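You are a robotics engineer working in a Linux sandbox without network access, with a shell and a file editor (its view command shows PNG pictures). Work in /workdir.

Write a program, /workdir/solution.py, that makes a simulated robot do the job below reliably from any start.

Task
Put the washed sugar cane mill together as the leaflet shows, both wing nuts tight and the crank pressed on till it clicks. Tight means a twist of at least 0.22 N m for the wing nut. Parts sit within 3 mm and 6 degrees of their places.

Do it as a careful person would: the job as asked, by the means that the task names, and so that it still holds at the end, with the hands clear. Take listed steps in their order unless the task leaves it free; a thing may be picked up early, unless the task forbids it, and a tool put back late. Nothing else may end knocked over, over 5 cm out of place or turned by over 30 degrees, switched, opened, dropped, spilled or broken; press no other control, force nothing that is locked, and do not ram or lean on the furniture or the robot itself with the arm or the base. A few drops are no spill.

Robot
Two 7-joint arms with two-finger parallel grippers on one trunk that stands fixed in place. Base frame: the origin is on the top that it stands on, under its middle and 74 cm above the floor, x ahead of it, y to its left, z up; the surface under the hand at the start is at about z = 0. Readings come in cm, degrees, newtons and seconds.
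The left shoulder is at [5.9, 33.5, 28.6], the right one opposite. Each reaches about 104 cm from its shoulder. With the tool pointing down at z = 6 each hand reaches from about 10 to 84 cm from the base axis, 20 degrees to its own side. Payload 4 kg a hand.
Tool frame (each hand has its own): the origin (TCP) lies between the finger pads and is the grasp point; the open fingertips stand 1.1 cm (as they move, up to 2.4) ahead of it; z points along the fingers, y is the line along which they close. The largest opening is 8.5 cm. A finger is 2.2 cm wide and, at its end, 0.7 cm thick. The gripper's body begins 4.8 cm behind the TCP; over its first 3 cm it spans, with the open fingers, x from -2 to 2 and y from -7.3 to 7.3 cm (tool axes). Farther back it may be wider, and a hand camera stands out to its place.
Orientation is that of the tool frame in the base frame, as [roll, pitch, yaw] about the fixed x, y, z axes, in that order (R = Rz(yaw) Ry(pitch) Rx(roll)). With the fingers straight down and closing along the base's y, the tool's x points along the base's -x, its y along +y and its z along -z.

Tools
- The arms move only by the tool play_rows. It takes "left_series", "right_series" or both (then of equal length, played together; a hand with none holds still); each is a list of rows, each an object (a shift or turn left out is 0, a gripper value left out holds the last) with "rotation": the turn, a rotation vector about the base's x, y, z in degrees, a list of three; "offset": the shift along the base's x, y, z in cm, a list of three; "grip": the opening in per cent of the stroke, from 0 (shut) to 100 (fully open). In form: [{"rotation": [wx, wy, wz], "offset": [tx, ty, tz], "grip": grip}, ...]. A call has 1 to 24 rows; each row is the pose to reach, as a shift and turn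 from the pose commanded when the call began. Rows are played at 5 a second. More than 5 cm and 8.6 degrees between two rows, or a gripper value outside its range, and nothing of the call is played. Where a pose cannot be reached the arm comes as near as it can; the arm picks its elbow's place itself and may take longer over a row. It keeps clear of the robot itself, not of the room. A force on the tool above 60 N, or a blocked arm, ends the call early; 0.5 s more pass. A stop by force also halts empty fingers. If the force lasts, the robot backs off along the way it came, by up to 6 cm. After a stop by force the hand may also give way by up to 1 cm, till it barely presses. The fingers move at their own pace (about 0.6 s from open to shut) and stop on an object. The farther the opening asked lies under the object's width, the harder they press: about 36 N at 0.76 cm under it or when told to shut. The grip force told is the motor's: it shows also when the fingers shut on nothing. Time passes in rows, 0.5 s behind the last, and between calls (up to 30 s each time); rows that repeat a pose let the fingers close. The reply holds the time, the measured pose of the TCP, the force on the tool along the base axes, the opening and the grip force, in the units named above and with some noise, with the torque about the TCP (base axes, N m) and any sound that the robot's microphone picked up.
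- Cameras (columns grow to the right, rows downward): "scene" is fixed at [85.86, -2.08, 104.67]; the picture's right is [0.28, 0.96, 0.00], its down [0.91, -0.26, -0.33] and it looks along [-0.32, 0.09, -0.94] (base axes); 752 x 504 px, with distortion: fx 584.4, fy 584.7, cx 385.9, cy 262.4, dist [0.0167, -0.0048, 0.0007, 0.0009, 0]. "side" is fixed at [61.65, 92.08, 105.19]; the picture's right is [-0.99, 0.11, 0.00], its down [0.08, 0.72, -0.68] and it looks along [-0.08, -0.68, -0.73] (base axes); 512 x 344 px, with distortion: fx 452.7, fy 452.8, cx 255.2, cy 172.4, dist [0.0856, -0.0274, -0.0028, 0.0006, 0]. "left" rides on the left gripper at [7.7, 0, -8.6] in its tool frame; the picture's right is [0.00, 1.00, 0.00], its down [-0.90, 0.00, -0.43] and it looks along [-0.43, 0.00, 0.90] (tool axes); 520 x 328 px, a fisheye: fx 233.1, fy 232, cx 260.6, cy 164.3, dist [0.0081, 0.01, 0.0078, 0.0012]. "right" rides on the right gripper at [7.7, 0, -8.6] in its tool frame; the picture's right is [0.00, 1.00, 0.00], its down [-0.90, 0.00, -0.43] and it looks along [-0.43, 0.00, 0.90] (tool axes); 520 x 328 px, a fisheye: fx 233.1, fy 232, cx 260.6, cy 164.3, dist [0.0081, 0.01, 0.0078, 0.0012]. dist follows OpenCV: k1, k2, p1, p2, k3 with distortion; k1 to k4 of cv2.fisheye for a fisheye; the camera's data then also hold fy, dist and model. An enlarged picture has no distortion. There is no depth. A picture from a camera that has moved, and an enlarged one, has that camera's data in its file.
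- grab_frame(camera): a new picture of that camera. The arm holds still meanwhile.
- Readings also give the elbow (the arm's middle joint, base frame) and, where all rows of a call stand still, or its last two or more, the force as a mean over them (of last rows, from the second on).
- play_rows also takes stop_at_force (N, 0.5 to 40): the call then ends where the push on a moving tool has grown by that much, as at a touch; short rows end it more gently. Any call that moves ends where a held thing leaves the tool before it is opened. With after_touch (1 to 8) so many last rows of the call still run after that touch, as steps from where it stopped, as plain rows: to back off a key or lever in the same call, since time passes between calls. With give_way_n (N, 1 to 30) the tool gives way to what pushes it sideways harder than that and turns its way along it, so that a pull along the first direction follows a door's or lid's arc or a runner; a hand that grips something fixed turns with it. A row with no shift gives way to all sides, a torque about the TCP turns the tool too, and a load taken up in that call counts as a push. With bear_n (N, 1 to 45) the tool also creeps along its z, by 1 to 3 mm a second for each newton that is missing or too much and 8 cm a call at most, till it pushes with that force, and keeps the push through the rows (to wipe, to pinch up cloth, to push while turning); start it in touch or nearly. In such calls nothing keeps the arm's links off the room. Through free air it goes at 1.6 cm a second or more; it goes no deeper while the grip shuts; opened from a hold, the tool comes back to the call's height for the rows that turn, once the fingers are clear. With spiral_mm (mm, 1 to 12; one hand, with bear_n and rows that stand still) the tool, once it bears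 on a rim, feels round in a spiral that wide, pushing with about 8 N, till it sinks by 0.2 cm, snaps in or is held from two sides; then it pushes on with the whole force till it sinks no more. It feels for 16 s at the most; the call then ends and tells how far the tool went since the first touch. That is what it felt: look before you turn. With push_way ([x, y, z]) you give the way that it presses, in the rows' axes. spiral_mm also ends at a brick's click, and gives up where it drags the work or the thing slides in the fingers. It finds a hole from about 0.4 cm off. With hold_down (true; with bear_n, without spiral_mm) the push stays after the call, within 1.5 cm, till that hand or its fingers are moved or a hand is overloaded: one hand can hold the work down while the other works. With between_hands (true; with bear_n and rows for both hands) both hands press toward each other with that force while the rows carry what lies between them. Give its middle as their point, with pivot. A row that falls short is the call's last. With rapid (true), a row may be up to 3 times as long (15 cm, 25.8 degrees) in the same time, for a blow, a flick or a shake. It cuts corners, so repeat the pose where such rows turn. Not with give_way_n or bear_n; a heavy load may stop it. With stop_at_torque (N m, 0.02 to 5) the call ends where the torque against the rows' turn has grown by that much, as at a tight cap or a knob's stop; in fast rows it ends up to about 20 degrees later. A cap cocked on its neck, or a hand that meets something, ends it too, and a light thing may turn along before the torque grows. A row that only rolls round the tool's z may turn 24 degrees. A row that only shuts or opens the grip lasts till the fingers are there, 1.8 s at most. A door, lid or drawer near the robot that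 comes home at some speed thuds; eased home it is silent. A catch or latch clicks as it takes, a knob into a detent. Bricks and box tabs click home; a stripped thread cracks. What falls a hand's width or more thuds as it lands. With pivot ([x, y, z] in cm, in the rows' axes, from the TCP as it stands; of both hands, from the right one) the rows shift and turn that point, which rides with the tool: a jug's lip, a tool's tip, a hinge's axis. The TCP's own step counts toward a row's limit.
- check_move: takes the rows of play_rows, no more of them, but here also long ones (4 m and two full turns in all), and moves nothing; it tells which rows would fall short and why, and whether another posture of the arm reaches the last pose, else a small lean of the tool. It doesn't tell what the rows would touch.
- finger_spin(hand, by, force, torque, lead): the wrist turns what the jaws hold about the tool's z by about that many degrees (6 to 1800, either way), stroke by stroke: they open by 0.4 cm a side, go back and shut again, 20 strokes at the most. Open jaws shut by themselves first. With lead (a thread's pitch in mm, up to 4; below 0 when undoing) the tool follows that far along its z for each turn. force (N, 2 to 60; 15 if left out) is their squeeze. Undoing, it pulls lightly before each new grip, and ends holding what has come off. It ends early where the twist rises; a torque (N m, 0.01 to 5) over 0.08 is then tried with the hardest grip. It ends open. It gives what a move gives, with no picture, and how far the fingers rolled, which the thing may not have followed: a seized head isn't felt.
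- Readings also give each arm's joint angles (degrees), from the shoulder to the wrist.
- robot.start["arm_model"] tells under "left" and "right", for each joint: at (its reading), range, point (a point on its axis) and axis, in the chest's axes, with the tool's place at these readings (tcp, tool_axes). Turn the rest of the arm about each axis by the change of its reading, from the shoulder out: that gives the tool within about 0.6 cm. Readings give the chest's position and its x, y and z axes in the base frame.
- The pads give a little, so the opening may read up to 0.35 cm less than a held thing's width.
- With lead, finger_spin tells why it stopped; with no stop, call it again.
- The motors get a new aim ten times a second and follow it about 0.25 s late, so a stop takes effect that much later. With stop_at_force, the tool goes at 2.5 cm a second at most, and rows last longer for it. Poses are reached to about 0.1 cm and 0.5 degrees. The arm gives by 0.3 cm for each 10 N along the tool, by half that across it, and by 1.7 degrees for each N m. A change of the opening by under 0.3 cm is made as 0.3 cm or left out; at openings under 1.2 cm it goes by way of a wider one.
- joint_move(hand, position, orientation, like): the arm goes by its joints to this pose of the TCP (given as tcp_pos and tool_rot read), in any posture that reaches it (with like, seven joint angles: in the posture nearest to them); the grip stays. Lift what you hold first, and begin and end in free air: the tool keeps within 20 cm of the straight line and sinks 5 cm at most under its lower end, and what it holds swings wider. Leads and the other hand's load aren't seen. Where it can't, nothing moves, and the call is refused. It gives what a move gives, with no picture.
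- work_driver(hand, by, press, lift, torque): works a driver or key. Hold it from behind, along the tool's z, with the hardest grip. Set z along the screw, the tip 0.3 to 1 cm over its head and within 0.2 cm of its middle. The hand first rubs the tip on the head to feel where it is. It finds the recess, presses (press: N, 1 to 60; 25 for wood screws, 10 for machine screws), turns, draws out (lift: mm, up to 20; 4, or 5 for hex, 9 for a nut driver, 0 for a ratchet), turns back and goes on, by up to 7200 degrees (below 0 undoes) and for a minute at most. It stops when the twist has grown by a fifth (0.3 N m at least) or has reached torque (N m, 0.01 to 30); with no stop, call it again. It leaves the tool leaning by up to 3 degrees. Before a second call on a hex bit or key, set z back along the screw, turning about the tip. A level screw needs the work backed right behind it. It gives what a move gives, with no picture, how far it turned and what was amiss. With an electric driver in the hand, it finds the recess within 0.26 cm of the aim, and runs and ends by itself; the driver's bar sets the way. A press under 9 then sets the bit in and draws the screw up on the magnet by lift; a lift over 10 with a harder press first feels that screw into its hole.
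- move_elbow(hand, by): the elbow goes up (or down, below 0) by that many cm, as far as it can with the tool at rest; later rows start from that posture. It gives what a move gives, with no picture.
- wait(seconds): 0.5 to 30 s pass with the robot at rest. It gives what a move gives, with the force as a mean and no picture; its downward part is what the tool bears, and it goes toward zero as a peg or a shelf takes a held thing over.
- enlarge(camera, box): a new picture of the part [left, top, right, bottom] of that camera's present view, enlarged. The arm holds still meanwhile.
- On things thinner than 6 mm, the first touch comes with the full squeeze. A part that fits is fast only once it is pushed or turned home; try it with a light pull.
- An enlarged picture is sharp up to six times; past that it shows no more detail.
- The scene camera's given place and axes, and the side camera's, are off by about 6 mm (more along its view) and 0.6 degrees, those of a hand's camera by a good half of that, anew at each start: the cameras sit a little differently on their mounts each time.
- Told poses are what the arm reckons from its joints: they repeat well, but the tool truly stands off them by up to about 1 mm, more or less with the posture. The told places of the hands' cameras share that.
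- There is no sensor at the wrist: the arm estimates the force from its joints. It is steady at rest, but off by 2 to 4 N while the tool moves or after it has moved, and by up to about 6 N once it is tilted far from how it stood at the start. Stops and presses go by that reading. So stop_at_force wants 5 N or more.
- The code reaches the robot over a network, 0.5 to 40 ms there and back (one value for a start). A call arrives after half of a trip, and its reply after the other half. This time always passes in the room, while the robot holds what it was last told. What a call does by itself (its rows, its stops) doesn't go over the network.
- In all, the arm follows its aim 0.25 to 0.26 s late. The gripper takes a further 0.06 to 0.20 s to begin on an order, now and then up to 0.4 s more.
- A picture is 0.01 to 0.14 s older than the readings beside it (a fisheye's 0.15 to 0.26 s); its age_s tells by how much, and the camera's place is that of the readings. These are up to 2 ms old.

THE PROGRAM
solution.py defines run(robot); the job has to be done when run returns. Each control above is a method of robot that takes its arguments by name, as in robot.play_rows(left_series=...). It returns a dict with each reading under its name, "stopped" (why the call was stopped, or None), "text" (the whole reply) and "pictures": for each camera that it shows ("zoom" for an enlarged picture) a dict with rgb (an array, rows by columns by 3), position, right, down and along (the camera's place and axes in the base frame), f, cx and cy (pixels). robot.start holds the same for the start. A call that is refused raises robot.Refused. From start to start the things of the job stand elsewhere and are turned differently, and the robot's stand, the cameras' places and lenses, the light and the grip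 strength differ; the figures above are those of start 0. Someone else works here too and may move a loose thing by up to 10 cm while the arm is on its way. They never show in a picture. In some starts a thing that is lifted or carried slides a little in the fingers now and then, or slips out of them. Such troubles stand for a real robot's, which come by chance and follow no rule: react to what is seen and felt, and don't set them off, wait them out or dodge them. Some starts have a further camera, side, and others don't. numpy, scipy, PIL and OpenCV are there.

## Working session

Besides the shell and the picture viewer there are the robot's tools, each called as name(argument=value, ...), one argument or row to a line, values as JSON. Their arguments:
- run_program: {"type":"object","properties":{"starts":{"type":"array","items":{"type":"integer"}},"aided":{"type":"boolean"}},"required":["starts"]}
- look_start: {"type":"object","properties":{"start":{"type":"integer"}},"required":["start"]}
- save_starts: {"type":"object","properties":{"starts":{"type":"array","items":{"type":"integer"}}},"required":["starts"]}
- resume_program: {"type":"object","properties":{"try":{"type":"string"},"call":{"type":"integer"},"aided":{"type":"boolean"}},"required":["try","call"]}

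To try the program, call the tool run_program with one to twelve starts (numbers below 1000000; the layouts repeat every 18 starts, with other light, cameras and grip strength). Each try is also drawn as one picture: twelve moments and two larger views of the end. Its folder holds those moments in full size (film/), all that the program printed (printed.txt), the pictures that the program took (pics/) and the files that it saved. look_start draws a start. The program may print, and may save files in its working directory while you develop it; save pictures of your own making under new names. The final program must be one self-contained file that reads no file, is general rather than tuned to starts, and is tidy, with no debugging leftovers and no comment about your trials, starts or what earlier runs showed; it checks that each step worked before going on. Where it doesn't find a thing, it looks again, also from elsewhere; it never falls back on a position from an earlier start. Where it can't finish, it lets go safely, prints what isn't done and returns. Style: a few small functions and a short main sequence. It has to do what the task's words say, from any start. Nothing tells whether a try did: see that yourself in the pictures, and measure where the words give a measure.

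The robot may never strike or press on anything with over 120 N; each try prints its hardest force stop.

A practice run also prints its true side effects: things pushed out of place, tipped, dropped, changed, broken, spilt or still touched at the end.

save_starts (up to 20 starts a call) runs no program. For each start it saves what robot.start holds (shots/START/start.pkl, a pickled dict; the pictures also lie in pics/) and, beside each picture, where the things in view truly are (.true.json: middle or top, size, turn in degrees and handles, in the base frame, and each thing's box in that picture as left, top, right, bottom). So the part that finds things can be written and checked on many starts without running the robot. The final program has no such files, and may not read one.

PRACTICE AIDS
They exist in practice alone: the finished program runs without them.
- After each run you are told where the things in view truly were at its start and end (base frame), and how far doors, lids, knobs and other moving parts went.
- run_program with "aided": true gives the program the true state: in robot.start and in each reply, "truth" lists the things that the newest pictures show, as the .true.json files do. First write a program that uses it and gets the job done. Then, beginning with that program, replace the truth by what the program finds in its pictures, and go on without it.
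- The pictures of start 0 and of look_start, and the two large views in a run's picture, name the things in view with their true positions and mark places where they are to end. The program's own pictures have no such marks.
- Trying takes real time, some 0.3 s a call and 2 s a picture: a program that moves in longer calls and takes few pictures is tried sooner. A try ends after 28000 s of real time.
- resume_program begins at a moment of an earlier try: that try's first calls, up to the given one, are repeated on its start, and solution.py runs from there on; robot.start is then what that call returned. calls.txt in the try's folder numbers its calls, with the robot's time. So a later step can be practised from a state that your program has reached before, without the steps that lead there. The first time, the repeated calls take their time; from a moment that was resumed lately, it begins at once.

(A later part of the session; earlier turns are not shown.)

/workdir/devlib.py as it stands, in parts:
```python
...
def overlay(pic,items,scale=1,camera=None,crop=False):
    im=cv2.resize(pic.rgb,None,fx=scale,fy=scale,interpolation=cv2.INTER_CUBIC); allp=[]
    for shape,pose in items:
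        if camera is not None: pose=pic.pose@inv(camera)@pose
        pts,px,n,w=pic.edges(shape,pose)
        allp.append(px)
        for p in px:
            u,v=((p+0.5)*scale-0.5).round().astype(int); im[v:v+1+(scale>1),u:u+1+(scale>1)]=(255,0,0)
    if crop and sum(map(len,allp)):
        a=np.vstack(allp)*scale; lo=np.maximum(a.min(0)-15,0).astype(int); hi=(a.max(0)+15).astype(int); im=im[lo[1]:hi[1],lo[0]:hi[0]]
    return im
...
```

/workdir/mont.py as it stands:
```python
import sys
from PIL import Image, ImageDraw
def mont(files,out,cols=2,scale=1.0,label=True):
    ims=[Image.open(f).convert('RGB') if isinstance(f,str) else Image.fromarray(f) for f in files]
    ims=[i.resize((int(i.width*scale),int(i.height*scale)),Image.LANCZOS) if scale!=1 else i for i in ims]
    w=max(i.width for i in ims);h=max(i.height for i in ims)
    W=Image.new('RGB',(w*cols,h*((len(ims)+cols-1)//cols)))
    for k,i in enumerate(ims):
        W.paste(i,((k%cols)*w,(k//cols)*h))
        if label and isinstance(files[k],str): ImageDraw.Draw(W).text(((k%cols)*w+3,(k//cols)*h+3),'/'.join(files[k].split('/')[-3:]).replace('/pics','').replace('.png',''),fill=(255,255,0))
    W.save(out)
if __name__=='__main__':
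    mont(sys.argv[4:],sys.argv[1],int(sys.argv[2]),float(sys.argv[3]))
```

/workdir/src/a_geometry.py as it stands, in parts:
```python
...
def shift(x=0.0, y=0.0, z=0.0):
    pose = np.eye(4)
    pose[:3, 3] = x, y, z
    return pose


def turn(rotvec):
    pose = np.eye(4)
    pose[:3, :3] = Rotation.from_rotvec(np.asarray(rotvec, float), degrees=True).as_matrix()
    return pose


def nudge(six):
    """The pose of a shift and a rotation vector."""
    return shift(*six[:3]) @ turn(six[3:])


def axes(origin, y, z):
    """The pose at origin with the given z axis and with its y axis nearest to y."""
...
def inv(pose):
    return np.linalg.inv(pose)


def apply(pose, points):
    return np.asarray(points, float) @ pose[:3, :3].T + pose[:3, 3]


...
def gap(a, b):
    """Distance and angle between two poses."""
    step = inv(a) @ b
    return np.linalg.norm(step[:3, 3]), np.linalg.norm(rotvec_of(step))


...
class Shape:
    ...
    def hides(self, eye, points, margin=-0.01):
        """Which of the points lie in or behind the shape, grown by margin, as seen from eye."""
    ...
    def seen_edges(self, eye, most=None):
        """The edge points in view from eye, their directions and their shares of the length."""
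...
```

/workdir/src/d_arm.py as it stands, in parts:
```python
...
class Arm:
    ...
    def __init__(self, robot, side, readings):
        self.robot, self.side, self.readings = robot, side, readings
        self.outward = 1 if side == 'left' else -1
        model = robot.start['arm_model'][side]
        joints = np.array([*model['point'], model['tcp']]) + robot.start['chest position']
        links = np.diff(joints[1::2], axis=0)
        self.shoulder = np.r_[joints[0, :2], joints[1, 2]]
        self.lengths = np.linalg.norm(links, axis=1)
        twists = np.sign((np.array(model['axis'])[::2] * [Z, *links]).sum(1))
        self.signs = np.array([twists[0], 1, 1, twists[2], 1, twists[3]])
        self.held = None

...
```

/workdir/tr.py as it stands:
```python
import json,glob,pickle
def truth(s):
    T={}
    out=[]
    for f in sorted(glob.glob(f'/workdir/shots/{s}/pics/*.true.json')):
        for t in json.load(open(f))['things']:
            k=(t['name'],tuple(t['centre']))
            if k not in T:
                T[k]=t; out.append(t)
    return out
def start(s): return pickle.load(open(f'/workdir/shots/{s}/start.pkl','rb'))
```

```bash
cd /workdir; cat > src/c_vision.py <<'EOF'
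# ---------------------------------------------------------------- fitting shapes to pictures


class Picture:
    """An undistorted picture. Its pose is the told one with the camera's true mount."""

    def __init__(self, data, mount, screens=()):
        self.data, self.mount, self.screens = data, mount, list(screens)
        self.told = axes(data['position'], data['down'], data['along'])
        self.f, self.middle = data['f'], np.array([data['cx'], data['cy']])
        self.size = np.array(data['rgb'].shape[1::-1])
        self.rgb = cv2.GaussianBlur(data['rgb'].astype(np.float32), (0, 0), 0.8)
        total = self.rgb.sum(2)
        red, green, blue = cv2.split(self.rgb / (total[..., None] + 40))
        self.layers = cv2.merge([np.sqrt(total / 3 + 4) * 0.1, (blue - green) * 1.5, (red - green) * 1.5])

    @property
    def pose(self):
        return self.told @ self.mount

    @functools.cached_property
    def colours(self):
        """A mask for each class of colour."""
        red, green, blue = cv2.split(self.rgb + 6)
        masks = {'blue': blue > 1.25 * green, 'warm': (red > 1.55 * blue) & (red > green),
                 'green': (green > 1.03 * np.maximum(red, blue)) & (green ** 2 > 1.3 * red * blue)}
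        grey = ~(masks['blue'] | masks['warm'] | masks['green'])
        level = 0.95 * np.median(green[masks['green']]) if masks['green'].mean() > 0.02 else 100
        return {**masks, 'light': grey & (green > level), 'dark': grey & (green <= level)}

    def grain(self, point):
        """How many cm a pixel spans at this point."""
        return np.linalg.norm(self.pose[:3, 3] - point) / self.f

    def shrunk(self, scale):
        if scale >= 1:
            return self
        rgb = cv2.resize(self.data['rgb'], None, fx=scale, fy=scale, interpolation=cv2.INTER_AREA)
        cx, cy = (self.middle + 0.5) * scale - 0.5
        return Picture({**self.data, 'rgb': rgb, 'f': self.f * scale, 'cx': cx, 'cy': cy}, self.mount, self.screens)

    def project(self, points, pose=None):
        local = apply(inv(self.pose if pose is None else pose), points)
        return local[..., :2] / np.maximum(local[..., 2:], 0.1) * self.f + self.middle

    def on_level(self, pixels, height):
        """Where the rays of these pixels meet the level plane at that height."""
        flat = (np.asarray(pixels, float) - self.middle) / self.f
        rays = np.insert(flat, 2, 1.0, axis=-1) @ self.pose[:3, :3].T
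        return self.pose[:3, 3] + rays * (height - self.pose[2, 3]) / np.minimum(rays[..., 2:], -1e-3)

    def holds(self, pixels, border=3):
        return ((pixels >= border) & (pixels < self.size - 1 - border)).all(-1)

    def covered(self, placed):
        """A mask of the pixels that these (shape, pose) cover."""
        mask = np.zeros(self.size[::-1], np.uint8)
        for shape, pose in placed:
            for solid in shape.solids:
                ahead = apply(inv(self.pose) @ pose, solid)[:, 2] > 0.5
                if ahead.sum() > 2:
                    outline = self.project(apply(pose, solid[ahead])).clip(-1e4, 1e4).round().astype(np.int32)
                    cv2.fillConvexPoly(mask, cv2.convexHull(outline), 1)
        return mask

    def outline(self, shape, pose, most):
        """The edge points of a placed shape that face the camera: points, pixels, normals, weights."""
        eye = self.pose[:3, 3]
        points, directions, weights = shape.seen_edges(apply(inv(pose), eye), most)
        world = apply(pose, points)
        pixels = self.project(world)
        along = self.project(apply(pose, points + 0.01 * directions)) - pixels
        length = np.linalg.norm(along, axis=1) + 1e-9
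        weights = weights * np.minimum(1, length * np.linalg.norm(world - eye, axis=1) / (0.01 * self.f))
        return points, pixels, along[:, ::-1] * [1, -1] / length[:, None], weights

    def edges(self, shape, pose, screens=()):
        """The part of the outline that lies in the picture and behind no screen."""
        outline = self.outline(shape, pose, 1500)
        keep = self.holds(outline[1])
        for other, place in (*self.screens, *screens):
            back = inv(place)
            keep[keep] = ~other.hides(apply(back, self.pose[:3, 3]), apply(back @ pose, outline[0][keep]), 0.06)
        return [column[keep] for column in outline]

    def match(self, pixels, normals, reach):
        """How far along its normal each edge point finds an edge, and how clear that edge is."""
        line = pixels[:, None] + np.arange(-reach - 2, reach + 3)[:, None] * normals[:, None]
        aside = normals[:, None, ::-1] * [1, -1]
        profile = sum(cv2.remap(self.layers, (line + k * aside).astype(np.float32), None, cv2.INTER_LINEAR,
                                borderMode=cv2.BORDER_REPLICATE) for k in (-1.5, 0, 1.5)) / 3
        slope = np.linalg.norm(profile[:, 2:] - profile[:, :-2], axis=2)
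        before, here, after = slope[:, :-2], slope[:, 1:-1], slope[:, 2:]
        steps = np.arange(-reach, reach + 1)
        merit = np.where((here >= before) & (here > after), here, 0) * np.exp(-0.7 * (steps / reach) ** 2)
        row, best = np.arange(len(pixels)), merit.argmax(1)
        a, b, c = before[row, best], here[row, best], after[row, best]
        offset = steps[best] + np.clip(0.5 * (a - c) / np.minimum(a - 2 * b + c, -1e-9), -0.5, 0.5)
        return offset, np.clip((b - 0.02) / 0.06, 0, 1) * (merit[row, best] > 0)


def fit(scene, spread, reaches):
    """Finds the numbers that lay shapes on the edges in pictures.

    scene(numbers) lists (picture, camera pose, shape, shape pose, screens); spread holds the expected
    size of each number. Returns the numbers and, for each entry, the share of edges that it confirms.
    """
    spread = np.asarray(spread, float)
    scaled = np.zeros(len(spread))
    for reach in reaches:
        found = []
        for picture, camera, shape, pose, screens in scene(scaled * spread):
            back = picture.pose @ inv(camera)
            points, pixels, normals, weights = picture.edges(shape, back @ pose, screens)
            offset, clear = picture.match(pixels, normals, reach) if len(points) else (weights, weights)
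            found.append((points, normals, (pixels * normals).sum(1) + offset, weights, clear))
        weights, clear = (np.concatenate([entry[k] for entry in found]) for k in (3, 4))

        def misses(trial):
            return np.concatenate([(picture.project(apply(pose, points), camera) * normals).sum(1) - goal
                                   for (picture, camera, _, pose, _), (points, normals, goal, _, _)
                                   in zip(scene(trial * spread), found)])

        left = misses(scaled)
        slopes = np.array([misses(scaled + step) - left for step in np.eye(len(spread)) * 0.01]).T * 100
        for width in np.maximum(0.7, reach * np.array([1.0, 0.6, 0.4, 0.3, 0.3])):
            trust = weights * clear / (1 + (left / width) ** 2) ** 2 / (width + 1) ** 2
            step = -np.linalg.solve(slopes.T @ (slopes * trust[:, None]) + np.eye(len(spread)),
                                    slopes.T @ (trust * left) + scaled)
            scaled, left = scaled + step, left + slopes @ step
    ends = np.cumsum([len(entry[0]) for entry in found])[:-1]
    confirmed = np.split(weights * clear / (1 + (left / 1.5) ** 4), ends)
    return scaled * spread, [part.sum() / (whole.sum() + 8) for part, whole in zip(confirmed, np.split(weights, ends))]


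def moved(shape, pose, six):
    """The pose shifted along the base axes and turned about the middle of the shape."""
    middle = apply(pose, shape.centre)
    return shift(*middle) @ nudge(six) @ shift(*-middle) @ pose


def refine(pictures, shape, pose, spread, screens, doubt):
    """The pose, within about doubt cm of the given one, at which the shape best fits the pictures.

    Also returns the share of its edges that the pictures confirm.
    """
    middle, start = apply(pose, shape.centre), np.zeros(6)
    finest = min(picture.grain(middle) for picture in pictures)
    for grain in (*[doubt / k for k in (4, 10) if doubt / k > 1.4 * finest], finest):
        small = [picture.shrunk(picture.grain(middle) / grain) for picture in pictures]
        start, shares = fit(lambda six: [(p, p.pose, shape, moved(shape, pose, six), screens) for p in small],
                            spread, (5, 4, 3, 2) if grain == finest else (4, 3), start)
    return moved(shape, pose, start), np.mean(shares)


# ---------------------------------------------------------------- searching pictures for shapes

def clue_maps(picture, colours, free):
    """Maps of the free part of the picture: its edges in eight directions, and the wanted colours."""
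    dx, dy = (cv2.Sobel(picture.layers, cv2.CV_32F, *order) / 4 for order in ((1, 0), (0, 1)))
    across = [np.linalg.norm(dx * np.cos(a) + dy * np.sin(a), axis=2) for a in np.arange(8) * np.pi / 8]
    maps = []
    for k in range(8):
        edge = np.clip((across[k] - 1.2 * across[k - 4] - 0.015) / 0.06, 0, 1) * cv2.erode(free, np.ones((3, 3)))
        edge = cv2.GaussianBlur(edge, (0, 0), 0.8)
        maps.append(edge - 0.5 * cv2.blur(edge, (13, 13)))
    return np.array([*maps, sum(picture.colours[name] for name in colours) * free], np.float32)


def search(picture, kind, spots, cell, taken, count=6):
    """Rough poses of a kind of thing that rests within cell of the spots, the likeliest first."""
    shape, area = kind.shape, np.mean(spots, 0)
    picture = picture.shrunk(picture.grain(area) * 22 / shape.radius)
    half = int(cell / picture.grain(area)) + 1
    maps = clue_maps(picture, kind.colours, 1 - picture.covered([*picture.screens, *taken]))
    maps = np.pad(maps, ((0, 0), (2 * half + 1,) * 2, (2 * half + 1,) * 2))
    windows = np.lib.stride_tricks.sliding_window_view(maps, (2 * half + 1,) * 2, (1, 2))

    def gather(layer, pixels):
        column, row = np.clip(pixels.round().astype(int) + half + 1, 0, np.array(windows.shape[2:0:-1]) - 1).T
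        return windows[layer, row, column]

    hits = []
    for spot in spots:
        if gather(8, picture.project([spot])).sum() < 0.2 * min(half, 15) ** 2:
            continue
        for rest, yaw in itertools.product(kind.rests, range(0, 360, 8)):
            pose = shift(*spot) @ turn(Z * yaw) @ rest
            pixels, normals, weights = picture.outline(shape, pose, 100)[1:]
            direction = np.round(np.arctan2(normals[:, 1], normals[:, 0]) * 8 / np.pi).astype(int) % 8
            score = np.tensordot((weights / weights.sum()).astype(np.float32), gather(direction, pixels), 1)
            inner = picture.project(apply(pose, shape.inner[::len(shape.inner) // 16 + 1]))
            score *= np.minimum(gather(8, inner).mean(0), 0.7)
            peak = np.unravel_index(score.argmax(), score.shape)
            middle = kind.middle(pose)
            there = picture.on_level(picture.project(middle) + peak[::-1] - half, middle[2])
            hits.append((score[peak], shift(*(there - middle)) @ pose))
    best = []
    for score, pose in sorted(hits, key=lambda hit: -hit[0])[:300]:
        new = all(np.any(np.array(kind.gap(pose, other)) > (0.3 * shape.radius, 20)) for other in best)
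        if new and score > 0.02 and len(best) < count:
            best.append(pose)
    return best


def mosaic(tiles):
    """One picture's data from enlarged parts of the same view."""
    f = tiles[0]['f']
    corners = np.array([(np.array(corner) - (tile['cx'], tile['cy'])) * f / tile['f']
                        for tile in tiles for corner in ((0, 0), tile['rgb'].shape[1::-1])])
    low = corners.min(0)
    width, height = (corners.max(0) - low).astype(int)
    rgb = np.zeros((height, width, 3), np.uint8)
    for tile in tiles:
        k = f / tile['f']
        cv2.warpAffine(tile['rgb'], np.c_[k * np.eye(2), -k * np.array([tile['cx'], tile['cy']]) - low], (width, height),
                       rgb, cv2.INTER_LINEAR, cv2.BORDER_TRANSPARENT)
    return {**tiles[0], 'rgb': rgb, 'cx': -low[0], 'cy': -low[1]}


def table_outline(picture):
    """The outline of the green table top, as far as the picture shows it."""
    green = cv2.morphologyEx(picture.colours['green'].astype(np.uint8), cv2.MORPH_OPEN, np.ones((7, 7)))
    patches = cv2.findContours(green, cv2.RETR_EXTERNAL, cv2.CHAIN_APPROX_SIMPLE)[0]
    large = [patch for patch in patches if cv2.contourArea(patch) > 0.15 * max(map(cv2.contourArea, patches))]
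    return picture.on_level(cv2.convexHull(np.vstack(large))[:, 0], 0.0)[:, :2].astype(np.float32)
EOF
python3 - <<'EOF'
s=open('/workdir/src/c_vision.py').read()
s=s.replace("def fit(scene, spread, reaches):","def fit(scene, spread, reaches, start=0.0):").replace("scaled = np.zeros(len(spread))\n","scaled = start / spread\n")
s=s.replace("def search(picture, kind, spots, cell, taken, count=6):","def search(picture, kind, spots, cell, taken, allowed, count=6):")
s=s.replace('''            hits.append((score[peak], shift(*(there - middle)) @ pose))''','''            if allowed(there):
                hits.append((score[peak], shift(*(there - middle)) @ pose))''')
open('/workdir/src/c_vision.py','w').write(s)
s=open('/workdir/devlib.py').read()
s=s.replace("im=cv2.resize(pic.rgb,","im=cv2.resize(pic.data['rgb'],")
open('/workdir/devlib.py','w').write(s)
EOF
cat > t_survey.py <<'EOF'
from devlib import *
import tr,sys,time
NAMES={'frame':'blue mill frame','leaflet':'cane mill leaflet','wide board':'wide dark parts board','long board':'long dark parts board','juice pan':'juice pan','sieve':'sieve plate','lower roller':'grooved lower roller','drive roller':'fluted drive roller','bearing block':'brass bearing block','top plate':'blue top plate','wing nut':'wing nut','crank':'mill crank'}
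for s in map(int,sys.argv[1:]):
    L=pickle.load(open(glob.glob(f'runs/00[89]_start{s}/log.pkl')[0],'rb')); T=tr.truth(s%18)
    P=Picture(mosaic(L[1:10]),np.eye(4)); table=table_outline(P)
    inside=lambda p: cv2.pointPolygonTest(table,(p[0],p[1]),True)
    grid=[np.array([x,y,0.]) for x in range(14,100,16) for y in range(-64,70,16) if inside((x,y))>-8]
    found=[]; out=[]
    for kind in (FRAME,LEAFLET,PLATE,CRANK,BLOCK,BLOCK,PAN,DRIVE,LOWER,LONG_BOARD,WIDE_BOARD,NUT,NUT,SIEVE):
        t0=time.time()
        taken=[(k.shape,p) for k,p in found if 'board' not in k.name]
        H=search(P,kind,grid,10,[] if 'board' in kind.name else taken,lambda p: inside(p)>(-10 if kind is LEAFLET else 1)); t1=time.time()
        R=[refine([P],kind.shape,h,[1,1,.5,2,2,5],taken,kind.shape.radius/8) for h in H]
        if not R: out.append('BAD none '+kind.name); continue
        i=int(np.argmax([r[1] for r in R])); pose,share=R[i]
        found.append((kind,pose))
        m=kind.middle(pose); c=[t for t in T if t['name']==NAMES[kind.name]]
        t=min(c,key=lambda t:np.linalg.norm(m-t['centre'])) if c else dict(centre=m,yaw=0)
        e=np.linalg.norm((m-t['centre'])[:2])
        out.append(f"{'BAD' if e>3 else '   '} {s} {kind.name:14s} err {e:.1f} dyaw {(np.degrees(np.arctan2(pose[1,0],pose[0,0]))-t['yaw']+180)%360-180:.0f} pick {i} {[round(float(r[1]),2) for r in R]} {t1-t0:.1f}s {time.time()-t1:.1f}s")
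    print('\n'.join(out),flush=True)
    cv2.imwrite(f'/tmp/s{s}.png',overlay(P,[(k.shape,p) for k,p in found],1,None,True)[...,::-1])
EOF
export OMP_NUM_THREADS=1 OPENBLAS_NUM_THREADS=1; (python3 t_survey.py 18 19 20 21 22 23 24 25 26 > /tmp/o1.txt 2>&1 &) ; time python3 t_survey.py 27 28 29 30 31 32 33 34 35 > /tmp/o2.txt 2>&1; sleep 8; head -14 /tmp/o1.txt; cat /tmp/o1.txt /tmp/o2.txt | grep -E "BAD|pick [1-9]|Error"
```

```text
    18 frame          err 1.1 dyaw -1 pick 0 [0.82, 0.23, 0.24, 0.17, 0.18, 0.23] 0.6s 0.7s
BAD 18 leaflet        err 6.9 dyaw -4 pick 0 [0.38, 0.17, 0.23, 0.2, 0.13, 0.19] 0.6s 0.3s
    18 top plate      err 1.2 dyaw 179 pick 0 [0.94, 0.25, 0.27, 0.52, 0.39, 0.36] 0.4s 0.2s
    18 crank          err 1.2 dyaw -91 pick 0 [0.95, 0.46, 0.55, 0.35, 0.4, 0.29] 1.3s 0.3s
    18 bearing block  err 1.1 dyaw -1 pick 0 [0.85, 0.81, 0.46, 0.43, 0.5, 0.43] 3.1s 0.1s
    18 bearing block  err 0.9 dyaw 180 pick 0 [0.81, 0.46, 0.43, 0.5, 0.43, 0.36] 2.6s 0.1s
    18 juice pan      err 1.0 dyaw -1 pick 1 [0.65, 0.71, 0.37, 0.47, 0.45, 0.44] 0.8s 0.6s
    18 drive roller   err 1.6 dyaw -92 pick 0 [0.62, 0.39, 0.39, 0.34, 0.29, 0.26] 1.1s 0.3s
    18 lower roller   err 1.4 dyaw 91 pick 1 [0.36, 0.59, 0.37, 0.42, 0.24, 0.24] 1.6s 0.3s
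    18 long board     err 1.2 dyaw -1 pick 0 [0.86, 0.61, 0.48, 0.54, 0.42, 0.58] 0.5s 0.4s
    18 wide board     err 0.9 dyaw 179 pick 3 [0.76, 0.55, 0.69, 0.81, 0.56, 0.31] 0.5s 0.4s
    18 wing nut       err 1.3 dyaw -0 pick 0 [0.77, 0.77, 0.51, 0.62, 0.46, 0.48] 7.2s 0.1s
    18 wing nut       err 1.3 dyaw -1 pick 0 [0.77, 0.51, 0.62, 0.46, 0.48, 0.49] 9.0s 0.1s
BAD 18 sieve          err 21.6 dyaw 89 pick 3 [0.65, 0.41, 0.7, 0.95, 0.65, 0.27] 1.8s 0.4s
BAD 18 leaflet        err 6.9 dyaw -4 pick 0 [0.38, 0.17, 0.23, 0.2, 0.13, 0.19] 0.6s 0.3s
    18 juice pan      err 1.0 dyaw -1 pick 1 [0.65, 0.71, 0.37, 0.47, 0.45, 0.44] 0.8s 0.6s
    18 lower roller   err 1.4 dyaw 91 pick 1 [0.36, 0.59, 0.37, 0.42, 0.24, 0.24] 1.6s 0.3s
    18 wide board     err 0.9 dyaw 179 pick 3 [0.76, 0.55, 0.69, 0.81, 0.56, 0.31] 0.5s 0.4s
BAD 18 sieve          err 21.6 dyaw 89 pick 3 [0.65, 0.41, 0.7, 0.95, 0.65, 0.27] 1.8s 0.4s
    19 lower roller   err 0.9 dyaw -86 pick 3 [0.4, 0.31, 0.44, 0.58, 0.25, 0.22] 1.7s 0.3s
    19 wing nut       err 0.8 dyaw -0 pick 2 [0.58, 0.57, 0.59, 0.52, 0.41, 0.32] 8.4s 0.1s
BAD 19 sieve          err 14.6 dyaw -90 pick 5 [0.57, 0.6, 0.64, 0.64, 0.47, 0.66] 2.1s 0.5s
    20 leaflet        err 2.7 dyaw -0 pick 1 [0.31, 0.49, 0.35, 0.31, 0.25, 0.25] 0.5s 0.3s
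    20 juice pan      err 0.4 dyaw -0 pick 1 [0.75, 0.78, 0.56, 0.52, 0.42, 0.48] 0.8s 0.4s
    20 wide board     err 0.4 dyaw -0 pick 1 [0.7, 0.95, 0.81, 0.51, 0.58, 0.7] 0.4s 0.4s
    20 sieve          err 0.4 dyaw 179 pick 2 [0.74, 0.74, 0.96, 0.65, 0.78, 0.77] 1.9s 0.4s
BAD 21 leaflet        err 44.0 dyaw 4 pick 0 [0.4, 0.14, 0.33, 0.13, 0.06, 0.04] 0.4s 0.3s
BAD 21 lower roller   err 39.2 dyaw -106 pick 1 [0.42, 0.46, 0.4, 0.41, 0.32, 0.42] 1.5s 0.6s
    21 wide board     err 0.6 dyaw -0 pick 1 [0.68, 0.76, 0.59, 0.53, 0.4, 0.33] 0.4s 0.4s
    21 wing nut       err 0.3 dyaw 1 pick 1 [0.79, 0.82, 0.47, 0.4, 0.45, 0.47] 8.3s 0.1s
BAD 21 sieve          err 41.5 dyaw -76 pick 4 [0.53, 0.52, 0.52, 0.64, 0.9, 0.65] 1.7s 0.4s
    22 frame          err 0.7 dyaw -0 pick 1 [0.46, 0.78, 0.16, 0.25, 0.36, 0.23] 0.4s 0.6s
    22 leaflet        err 1.2 dyaw -1 pick 4 [0.21, 0.46, 0.21, 0.38, 0.79, 0.06] 0.5s 0.2s
    22 lower roller   err 0.3 dyaw -85 pick 1 [0.21, 0.34, 0.17, 0.24, 0.34, 0.27] 1.5s 0.4s
    22 wide board     err 1.5 dyaw 179 pick 1 [0.59, 0.61, 0.61, 0.46, 0.54, 0.3] 0.4s 0.3s
    22 wing nut       err 0.6 dyaw -1 pick 1 [0.8, 0.86, 0.77, 0.46, 0.46, 0.39] 7.0s 0.1s
BAD 22 sieve          err 43.4 dyaw 90 pick 5 [0.47, 0.58, 0.46, 0.59, 0.63, 0.63] 1.7s 0.3s
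    23 juice pan      err 0.2 dyaw 180 pick 1 [0.68, 0.69, 0.41, 0.41, 0.35, 0.46] 0.9s 0.9s
    23 lower roller   err 1.4 dyaw 89 pick 1 [0.27, 0.52, 0.3, 0.25, 0.19, 0.3] 1.5s 0.2s
BAD 23 sieve          err 11.4 dyaw 90 pick 4 [0.43, 0.31, 0.54, 0.61, 0.63, 0.45] 1.9s 0.5s
BAD 24 leaflet        err 44.1 dyaw 7 pick 1 [0.0, 0.49, 0.48, 0.15, 0.0, 0.0] 0.4s 0.2s
    24 bearing block  err 0.9 dyaw 180 pick 1 [0.83, 0.85, 0.37, 0.35, 0.38, 0.48] 2.6s 0.1s
BAD 24 lower roller   err 22.8 dyaw 88 pick 3 [0.38, 0.22, 0.32, 0.49, 0.33, 0.29] 1.4s 0.2s
    24 wing nut       err 1.4 dyaw 1 pick 1 [0.75, 0.79, 0.55, 0.59, 0.39, 0.46] 7.4s 0.1s
BAD 24 sieve          err 34.3 dyaw -7 pick 2 [0.74, 0.61, 0.82, 0.43, 0.34, 0.69] 1.6s 0.4s
    25 juice pan      err 1.9 dyaw 0 pick 2 [0.67, 0.27, 0.72, 0.27, 0.25, 0.4] 1.0s 0.8s
BAD 25 wide board     err 36.2 dyaw -177 pick 4 [0.44, 0.63, 0.53, 0.45, 0.83, 0.8] 0.5s 0.3s
    25 wing nut       err 2.0 dyaw 1 pick 1 [0.75, 0.79, 0.58, 0.52, 0.43, 0.42] 8.9s 0.1s
BAD 25 sieve          err 38.2 dyaw 93 pick 2 [0.63, 0.46, 0.69, 0.61, 0.65, 0.66] 2.1s 0.6s
    26 leaflet        err 2.7 dyaw 1 pick 3 [0.22, 0.21, 0.19, 0.56, 0.31, 0.13] 0.4s 0.2s
    26 bearing block  err 1.3 dyaw -179 pick 1 [0.76, 0.79, 0.52, 0.46, 0.57, 0.64] 2.2s 0.1s
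    26 lower roller   err 1.2 dyaw 90 pick 1 [0.32, 0.37, 0.34, 0.16, 0.24, 0.26] 1.5s 0.2s
BAD 26 sieve          err 44.8 dyaw -99 pick 5 [0.46, 0.68, 0.76, 0.6, 0.78, 0.79] 1.6s 0.4s
    27 bearing block  err 0.5 dyaw 178 pick 1 [0.83, 0.86, 0.46, 0.47, 0.38, 0.25] 1.9s 0.1s
    27 wide board     err 0.4 dyaw -180 pick 1 [0.67, 0.77, 0.4, 0.59, 0.4, 0.35] 0.4s 0.4s
BAD 27 sieve          err 55.5 dyaw 17 pick 0 [0.72, 0.7, 0.66, 0.51, 0.71, 0.31] 1.7s 0.5s
    28 juice pan      err 0.3 dyaw -1 pick 1 [0.74, 0.79, 0.41, 0.38, 0.45, 0.51] 0.8s 0.5s
BAD 28 lower roller   err 50.3 dyaw 88 pick 4 [0.26, 0.38, 0.38, 0.37, 0.45, 0.33] 1.5s 0.3s
    28 wide board     err 0.3 dyaw -0 pick 1 [0.62, 0.93, 0.52, 0.16, 0.45, 0.43] 0.4s 0.4s
    28 wing nut       err 0.9 dyaw -0 pick 1 [0.82, 0.89, 0.6, 0.62, 0.57, 0.47] 8.0s 0.1s
BAD 28 sieve          err 46.9 dyaw 2 pick 4 [0.79, 0.44, 0.55, 0.48, 0.81, 0.78] 1.7s 0.5s
BAD 29 leaflet        err 7.9 dyaw 180 pick 2 [0.42, 0.21, 0.53, 0.51, 0.25, 0.24] 0.5s 0.3s
    29 crank          err 0.9 dyaw -90 pick 1 [0.49, 0.94, 0.32, 0.36, 0.39, 0.38] 1.0s 0.3s
    29 juice pan      err 1.6 dyaw -0 pick 1 [0.59, 0.64, 0.51, 0.5, 0.43, 0.45] 0.9s 0.4s
    29 wide board     err 1.0 dyaw -0 pick 1 [0.54, 0.87, 0.2, 0.54, 0.45, 0.78] 0.4s 0.4s
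BAD 29 wing nut       err 53.0 dyaw -116 pick 3 [0.53, 0.53, 0.55, 0.63, 0.43, 0.62] 8.4s 0.1s
BAD 29 sieve          err 9.4 dyaw -180 pick 5 [0.66, 0.63, 0.64, 0.89, 0.9, 0.93] 2.1s 0.5s
    30 wide board     err 0.0 dyaw 180 pick 1 [0.59, 0.92, 0.66, 0.61, 0.48, 0.42] 0.4s 0.4s
BAD 30 sieve          err 11.9 dyaw -91 pick 1 [0.59, 0.62, 0.6, 0.59, 0.44, 0.53] 1.8s 0.4s
    31 bearing block  err 0.8 dyaw -179 pick 1 [0.79, 0.8, 0.47, 0.39, 0.37, 0.39] 1.8s 0.1s
    31 juice pan      err 0.6 dyaw 0 pick 1 [0.71, 0.77, 0.43, 0.36, 0.42, 0.32] 0.7s 0.7s
    31 wide board     err 0.8 dyaw 1 pick 1 [0.47, 0.88, 0.44, 0.64, 0.08, 0.59] 0.4s 0.3s
    31 wing nut       err 0.9 dyaw 0 pick 1 [0.77, 0.87, 0.51, 0.47, 0.48, 0.42] 6.4s 0.1s
BAD 31 sieve          err 36.9 dyaw 82 pick 1 [0.89, 0.91, 0.63, 0.58, 0.26, 0.4] 1.7s 0.4s
    32 frame          err 1.8 dyaw -0 pick 3 [0.48, 0.46, 0.28, 0.81, 0.13, 0.13] 0.5s 0.5s
    32 leaflet        err 1.7 dyaw -0 pick 2 [0.1, 0.29, 0.94, 0.3, 0.12, 0.19] 0.4s 0.2s
    32 bearing block  err 1.6 dyaw 0 pick 1 [0.8, 0.84, 0.41, 0.57, 0.51, 0.39] 2.3s 0.1s
    32 drive roller   err 0.9 dyaw 93 pick 1 [0.62, 0.68, 0.21, 0.39, 0.23, 0.51] 1.0s 0.6s
    32 wide board     err 1.8 dyaw 180 pick 1 [0.68, 0.86, 0.45, 0.61, 0.3, 0.4] 0.5s 0.3s
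    32 wing nut       err 2.3 dyaw 180 pick 1 [0.64, 0.84, 0.52, 0.5, 0.44, 0.36] 5.9s 0.1s
    32 sieve          err 1.4 dyaw 180 pick 1 [0.61, 0.9, 0.56, 0.68, 0.72, 0.72] 1.6s 0.3s
    33 crank          err 0.5 dyaw -90 pick 3 [0.94, 0.35, 0.33, 0.95, 0.43, 0.38] 0.5s 0.2s
    33 bearing block  err 0.4 dyaw -179 pick 1 [0.82, 0.87, 0.63, 0.53, 0.53, 0.47] 1.9s 0.1s
BAD 33 sieve          err 18.1 dyaw 90 pick 4 [0.62, 0.65, 0.67, 0.65, 0.9, 0.6] 2.0s 0.4s
    34 bearing block  err 0.9 dyaw -179 pick 1 [0.85, 0.88, 0.54, 0.58, 0.87, 0.56] 3.3s 0.1s
    34 wide board     err 0.6 dyaw -0 pick 1 [0.66, 0.77, 0.64, 0.48, 0.31, 0.29] 0.5s 0.4s
BAD 34 sieve          err 60.0 dyaw -80 pick 0 [0.63, 0.62, 0.56, 0.63, 0.49, 0.61] 1.7s 0.4s
    35 leaflet        err 1.8 dyaw 1 pick 3 [0.14, 0.21, 0.17, 0.64, 0.2, 0.18] 0.5s 0.2s
    35 bearing block  err 2.0 dyaw -1 pick 2 [0.84, 0.58, 0.84, 0.57, 0.44, 0.42] 2.0s 0.1s
    35 wide board     err 1.7 dyaw -0 pick 1 [0.65, 0.81, 0.58, 0.41, 0.51, 0.47] 0.4s 0.3s
BAD 35 sieve          err 17.0 dyaw 122 pick 3 [0.58, 0.63, 0.63, 0.68, 0.4, 0.49] 1.7s 0.4s
real	4m56.143s
user	4m38.671s
sys	0m12.459s
```

```bash
cd /workdir; cat > /tmp/c1.py <<'EOF'
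import sys; sys.path.insert(0,'/workdir')
from devlib import *
import tr
A=[];B=[];C=[]
for s in range(18,36):
    L=pickle.load(open(glob.glob(f'runs/00[89]_start{s}/log.pkl')[0],'rb')); T=tr.truth(s%18)
    P=Picture(mosaic(L[1:10]),np.eye(4))
    for n,O,h in (('sieve',A,95),('grooved',B,110)):
        t=[t for t in T if n in t['name']][0]; u,v=P.project(np.array(t['centre'])).astype(int)
        O.append(cv2.resize(P.data['rgb'][v-h:v+h,u-h:u+h],(310,310),interpolation=cv2.INTER_CUBIC))
    if s in (18,21,24,29):
        c=P.colours; C.append(cv2.resize((c['blue'][...,None]*np.array([0,0,255])+c['warm'][...,None]*np.array([255,160,0])+c['green'][...,None]*np.array([0,160,0])+c['light'][...,None]*np.array([255,255,255])+c['dark'][...,None]*np.array([60,60,60])).astype(np.uint8),None,fx=.4,fy=.4,interpolation=cv2.INTER_AREA))
mont(A+B,'/tmp/a.png',6); mont(C,'/tmp/b.png',2)
EOF
python3 /tmp/c1.py
```

```text
(no output)
```

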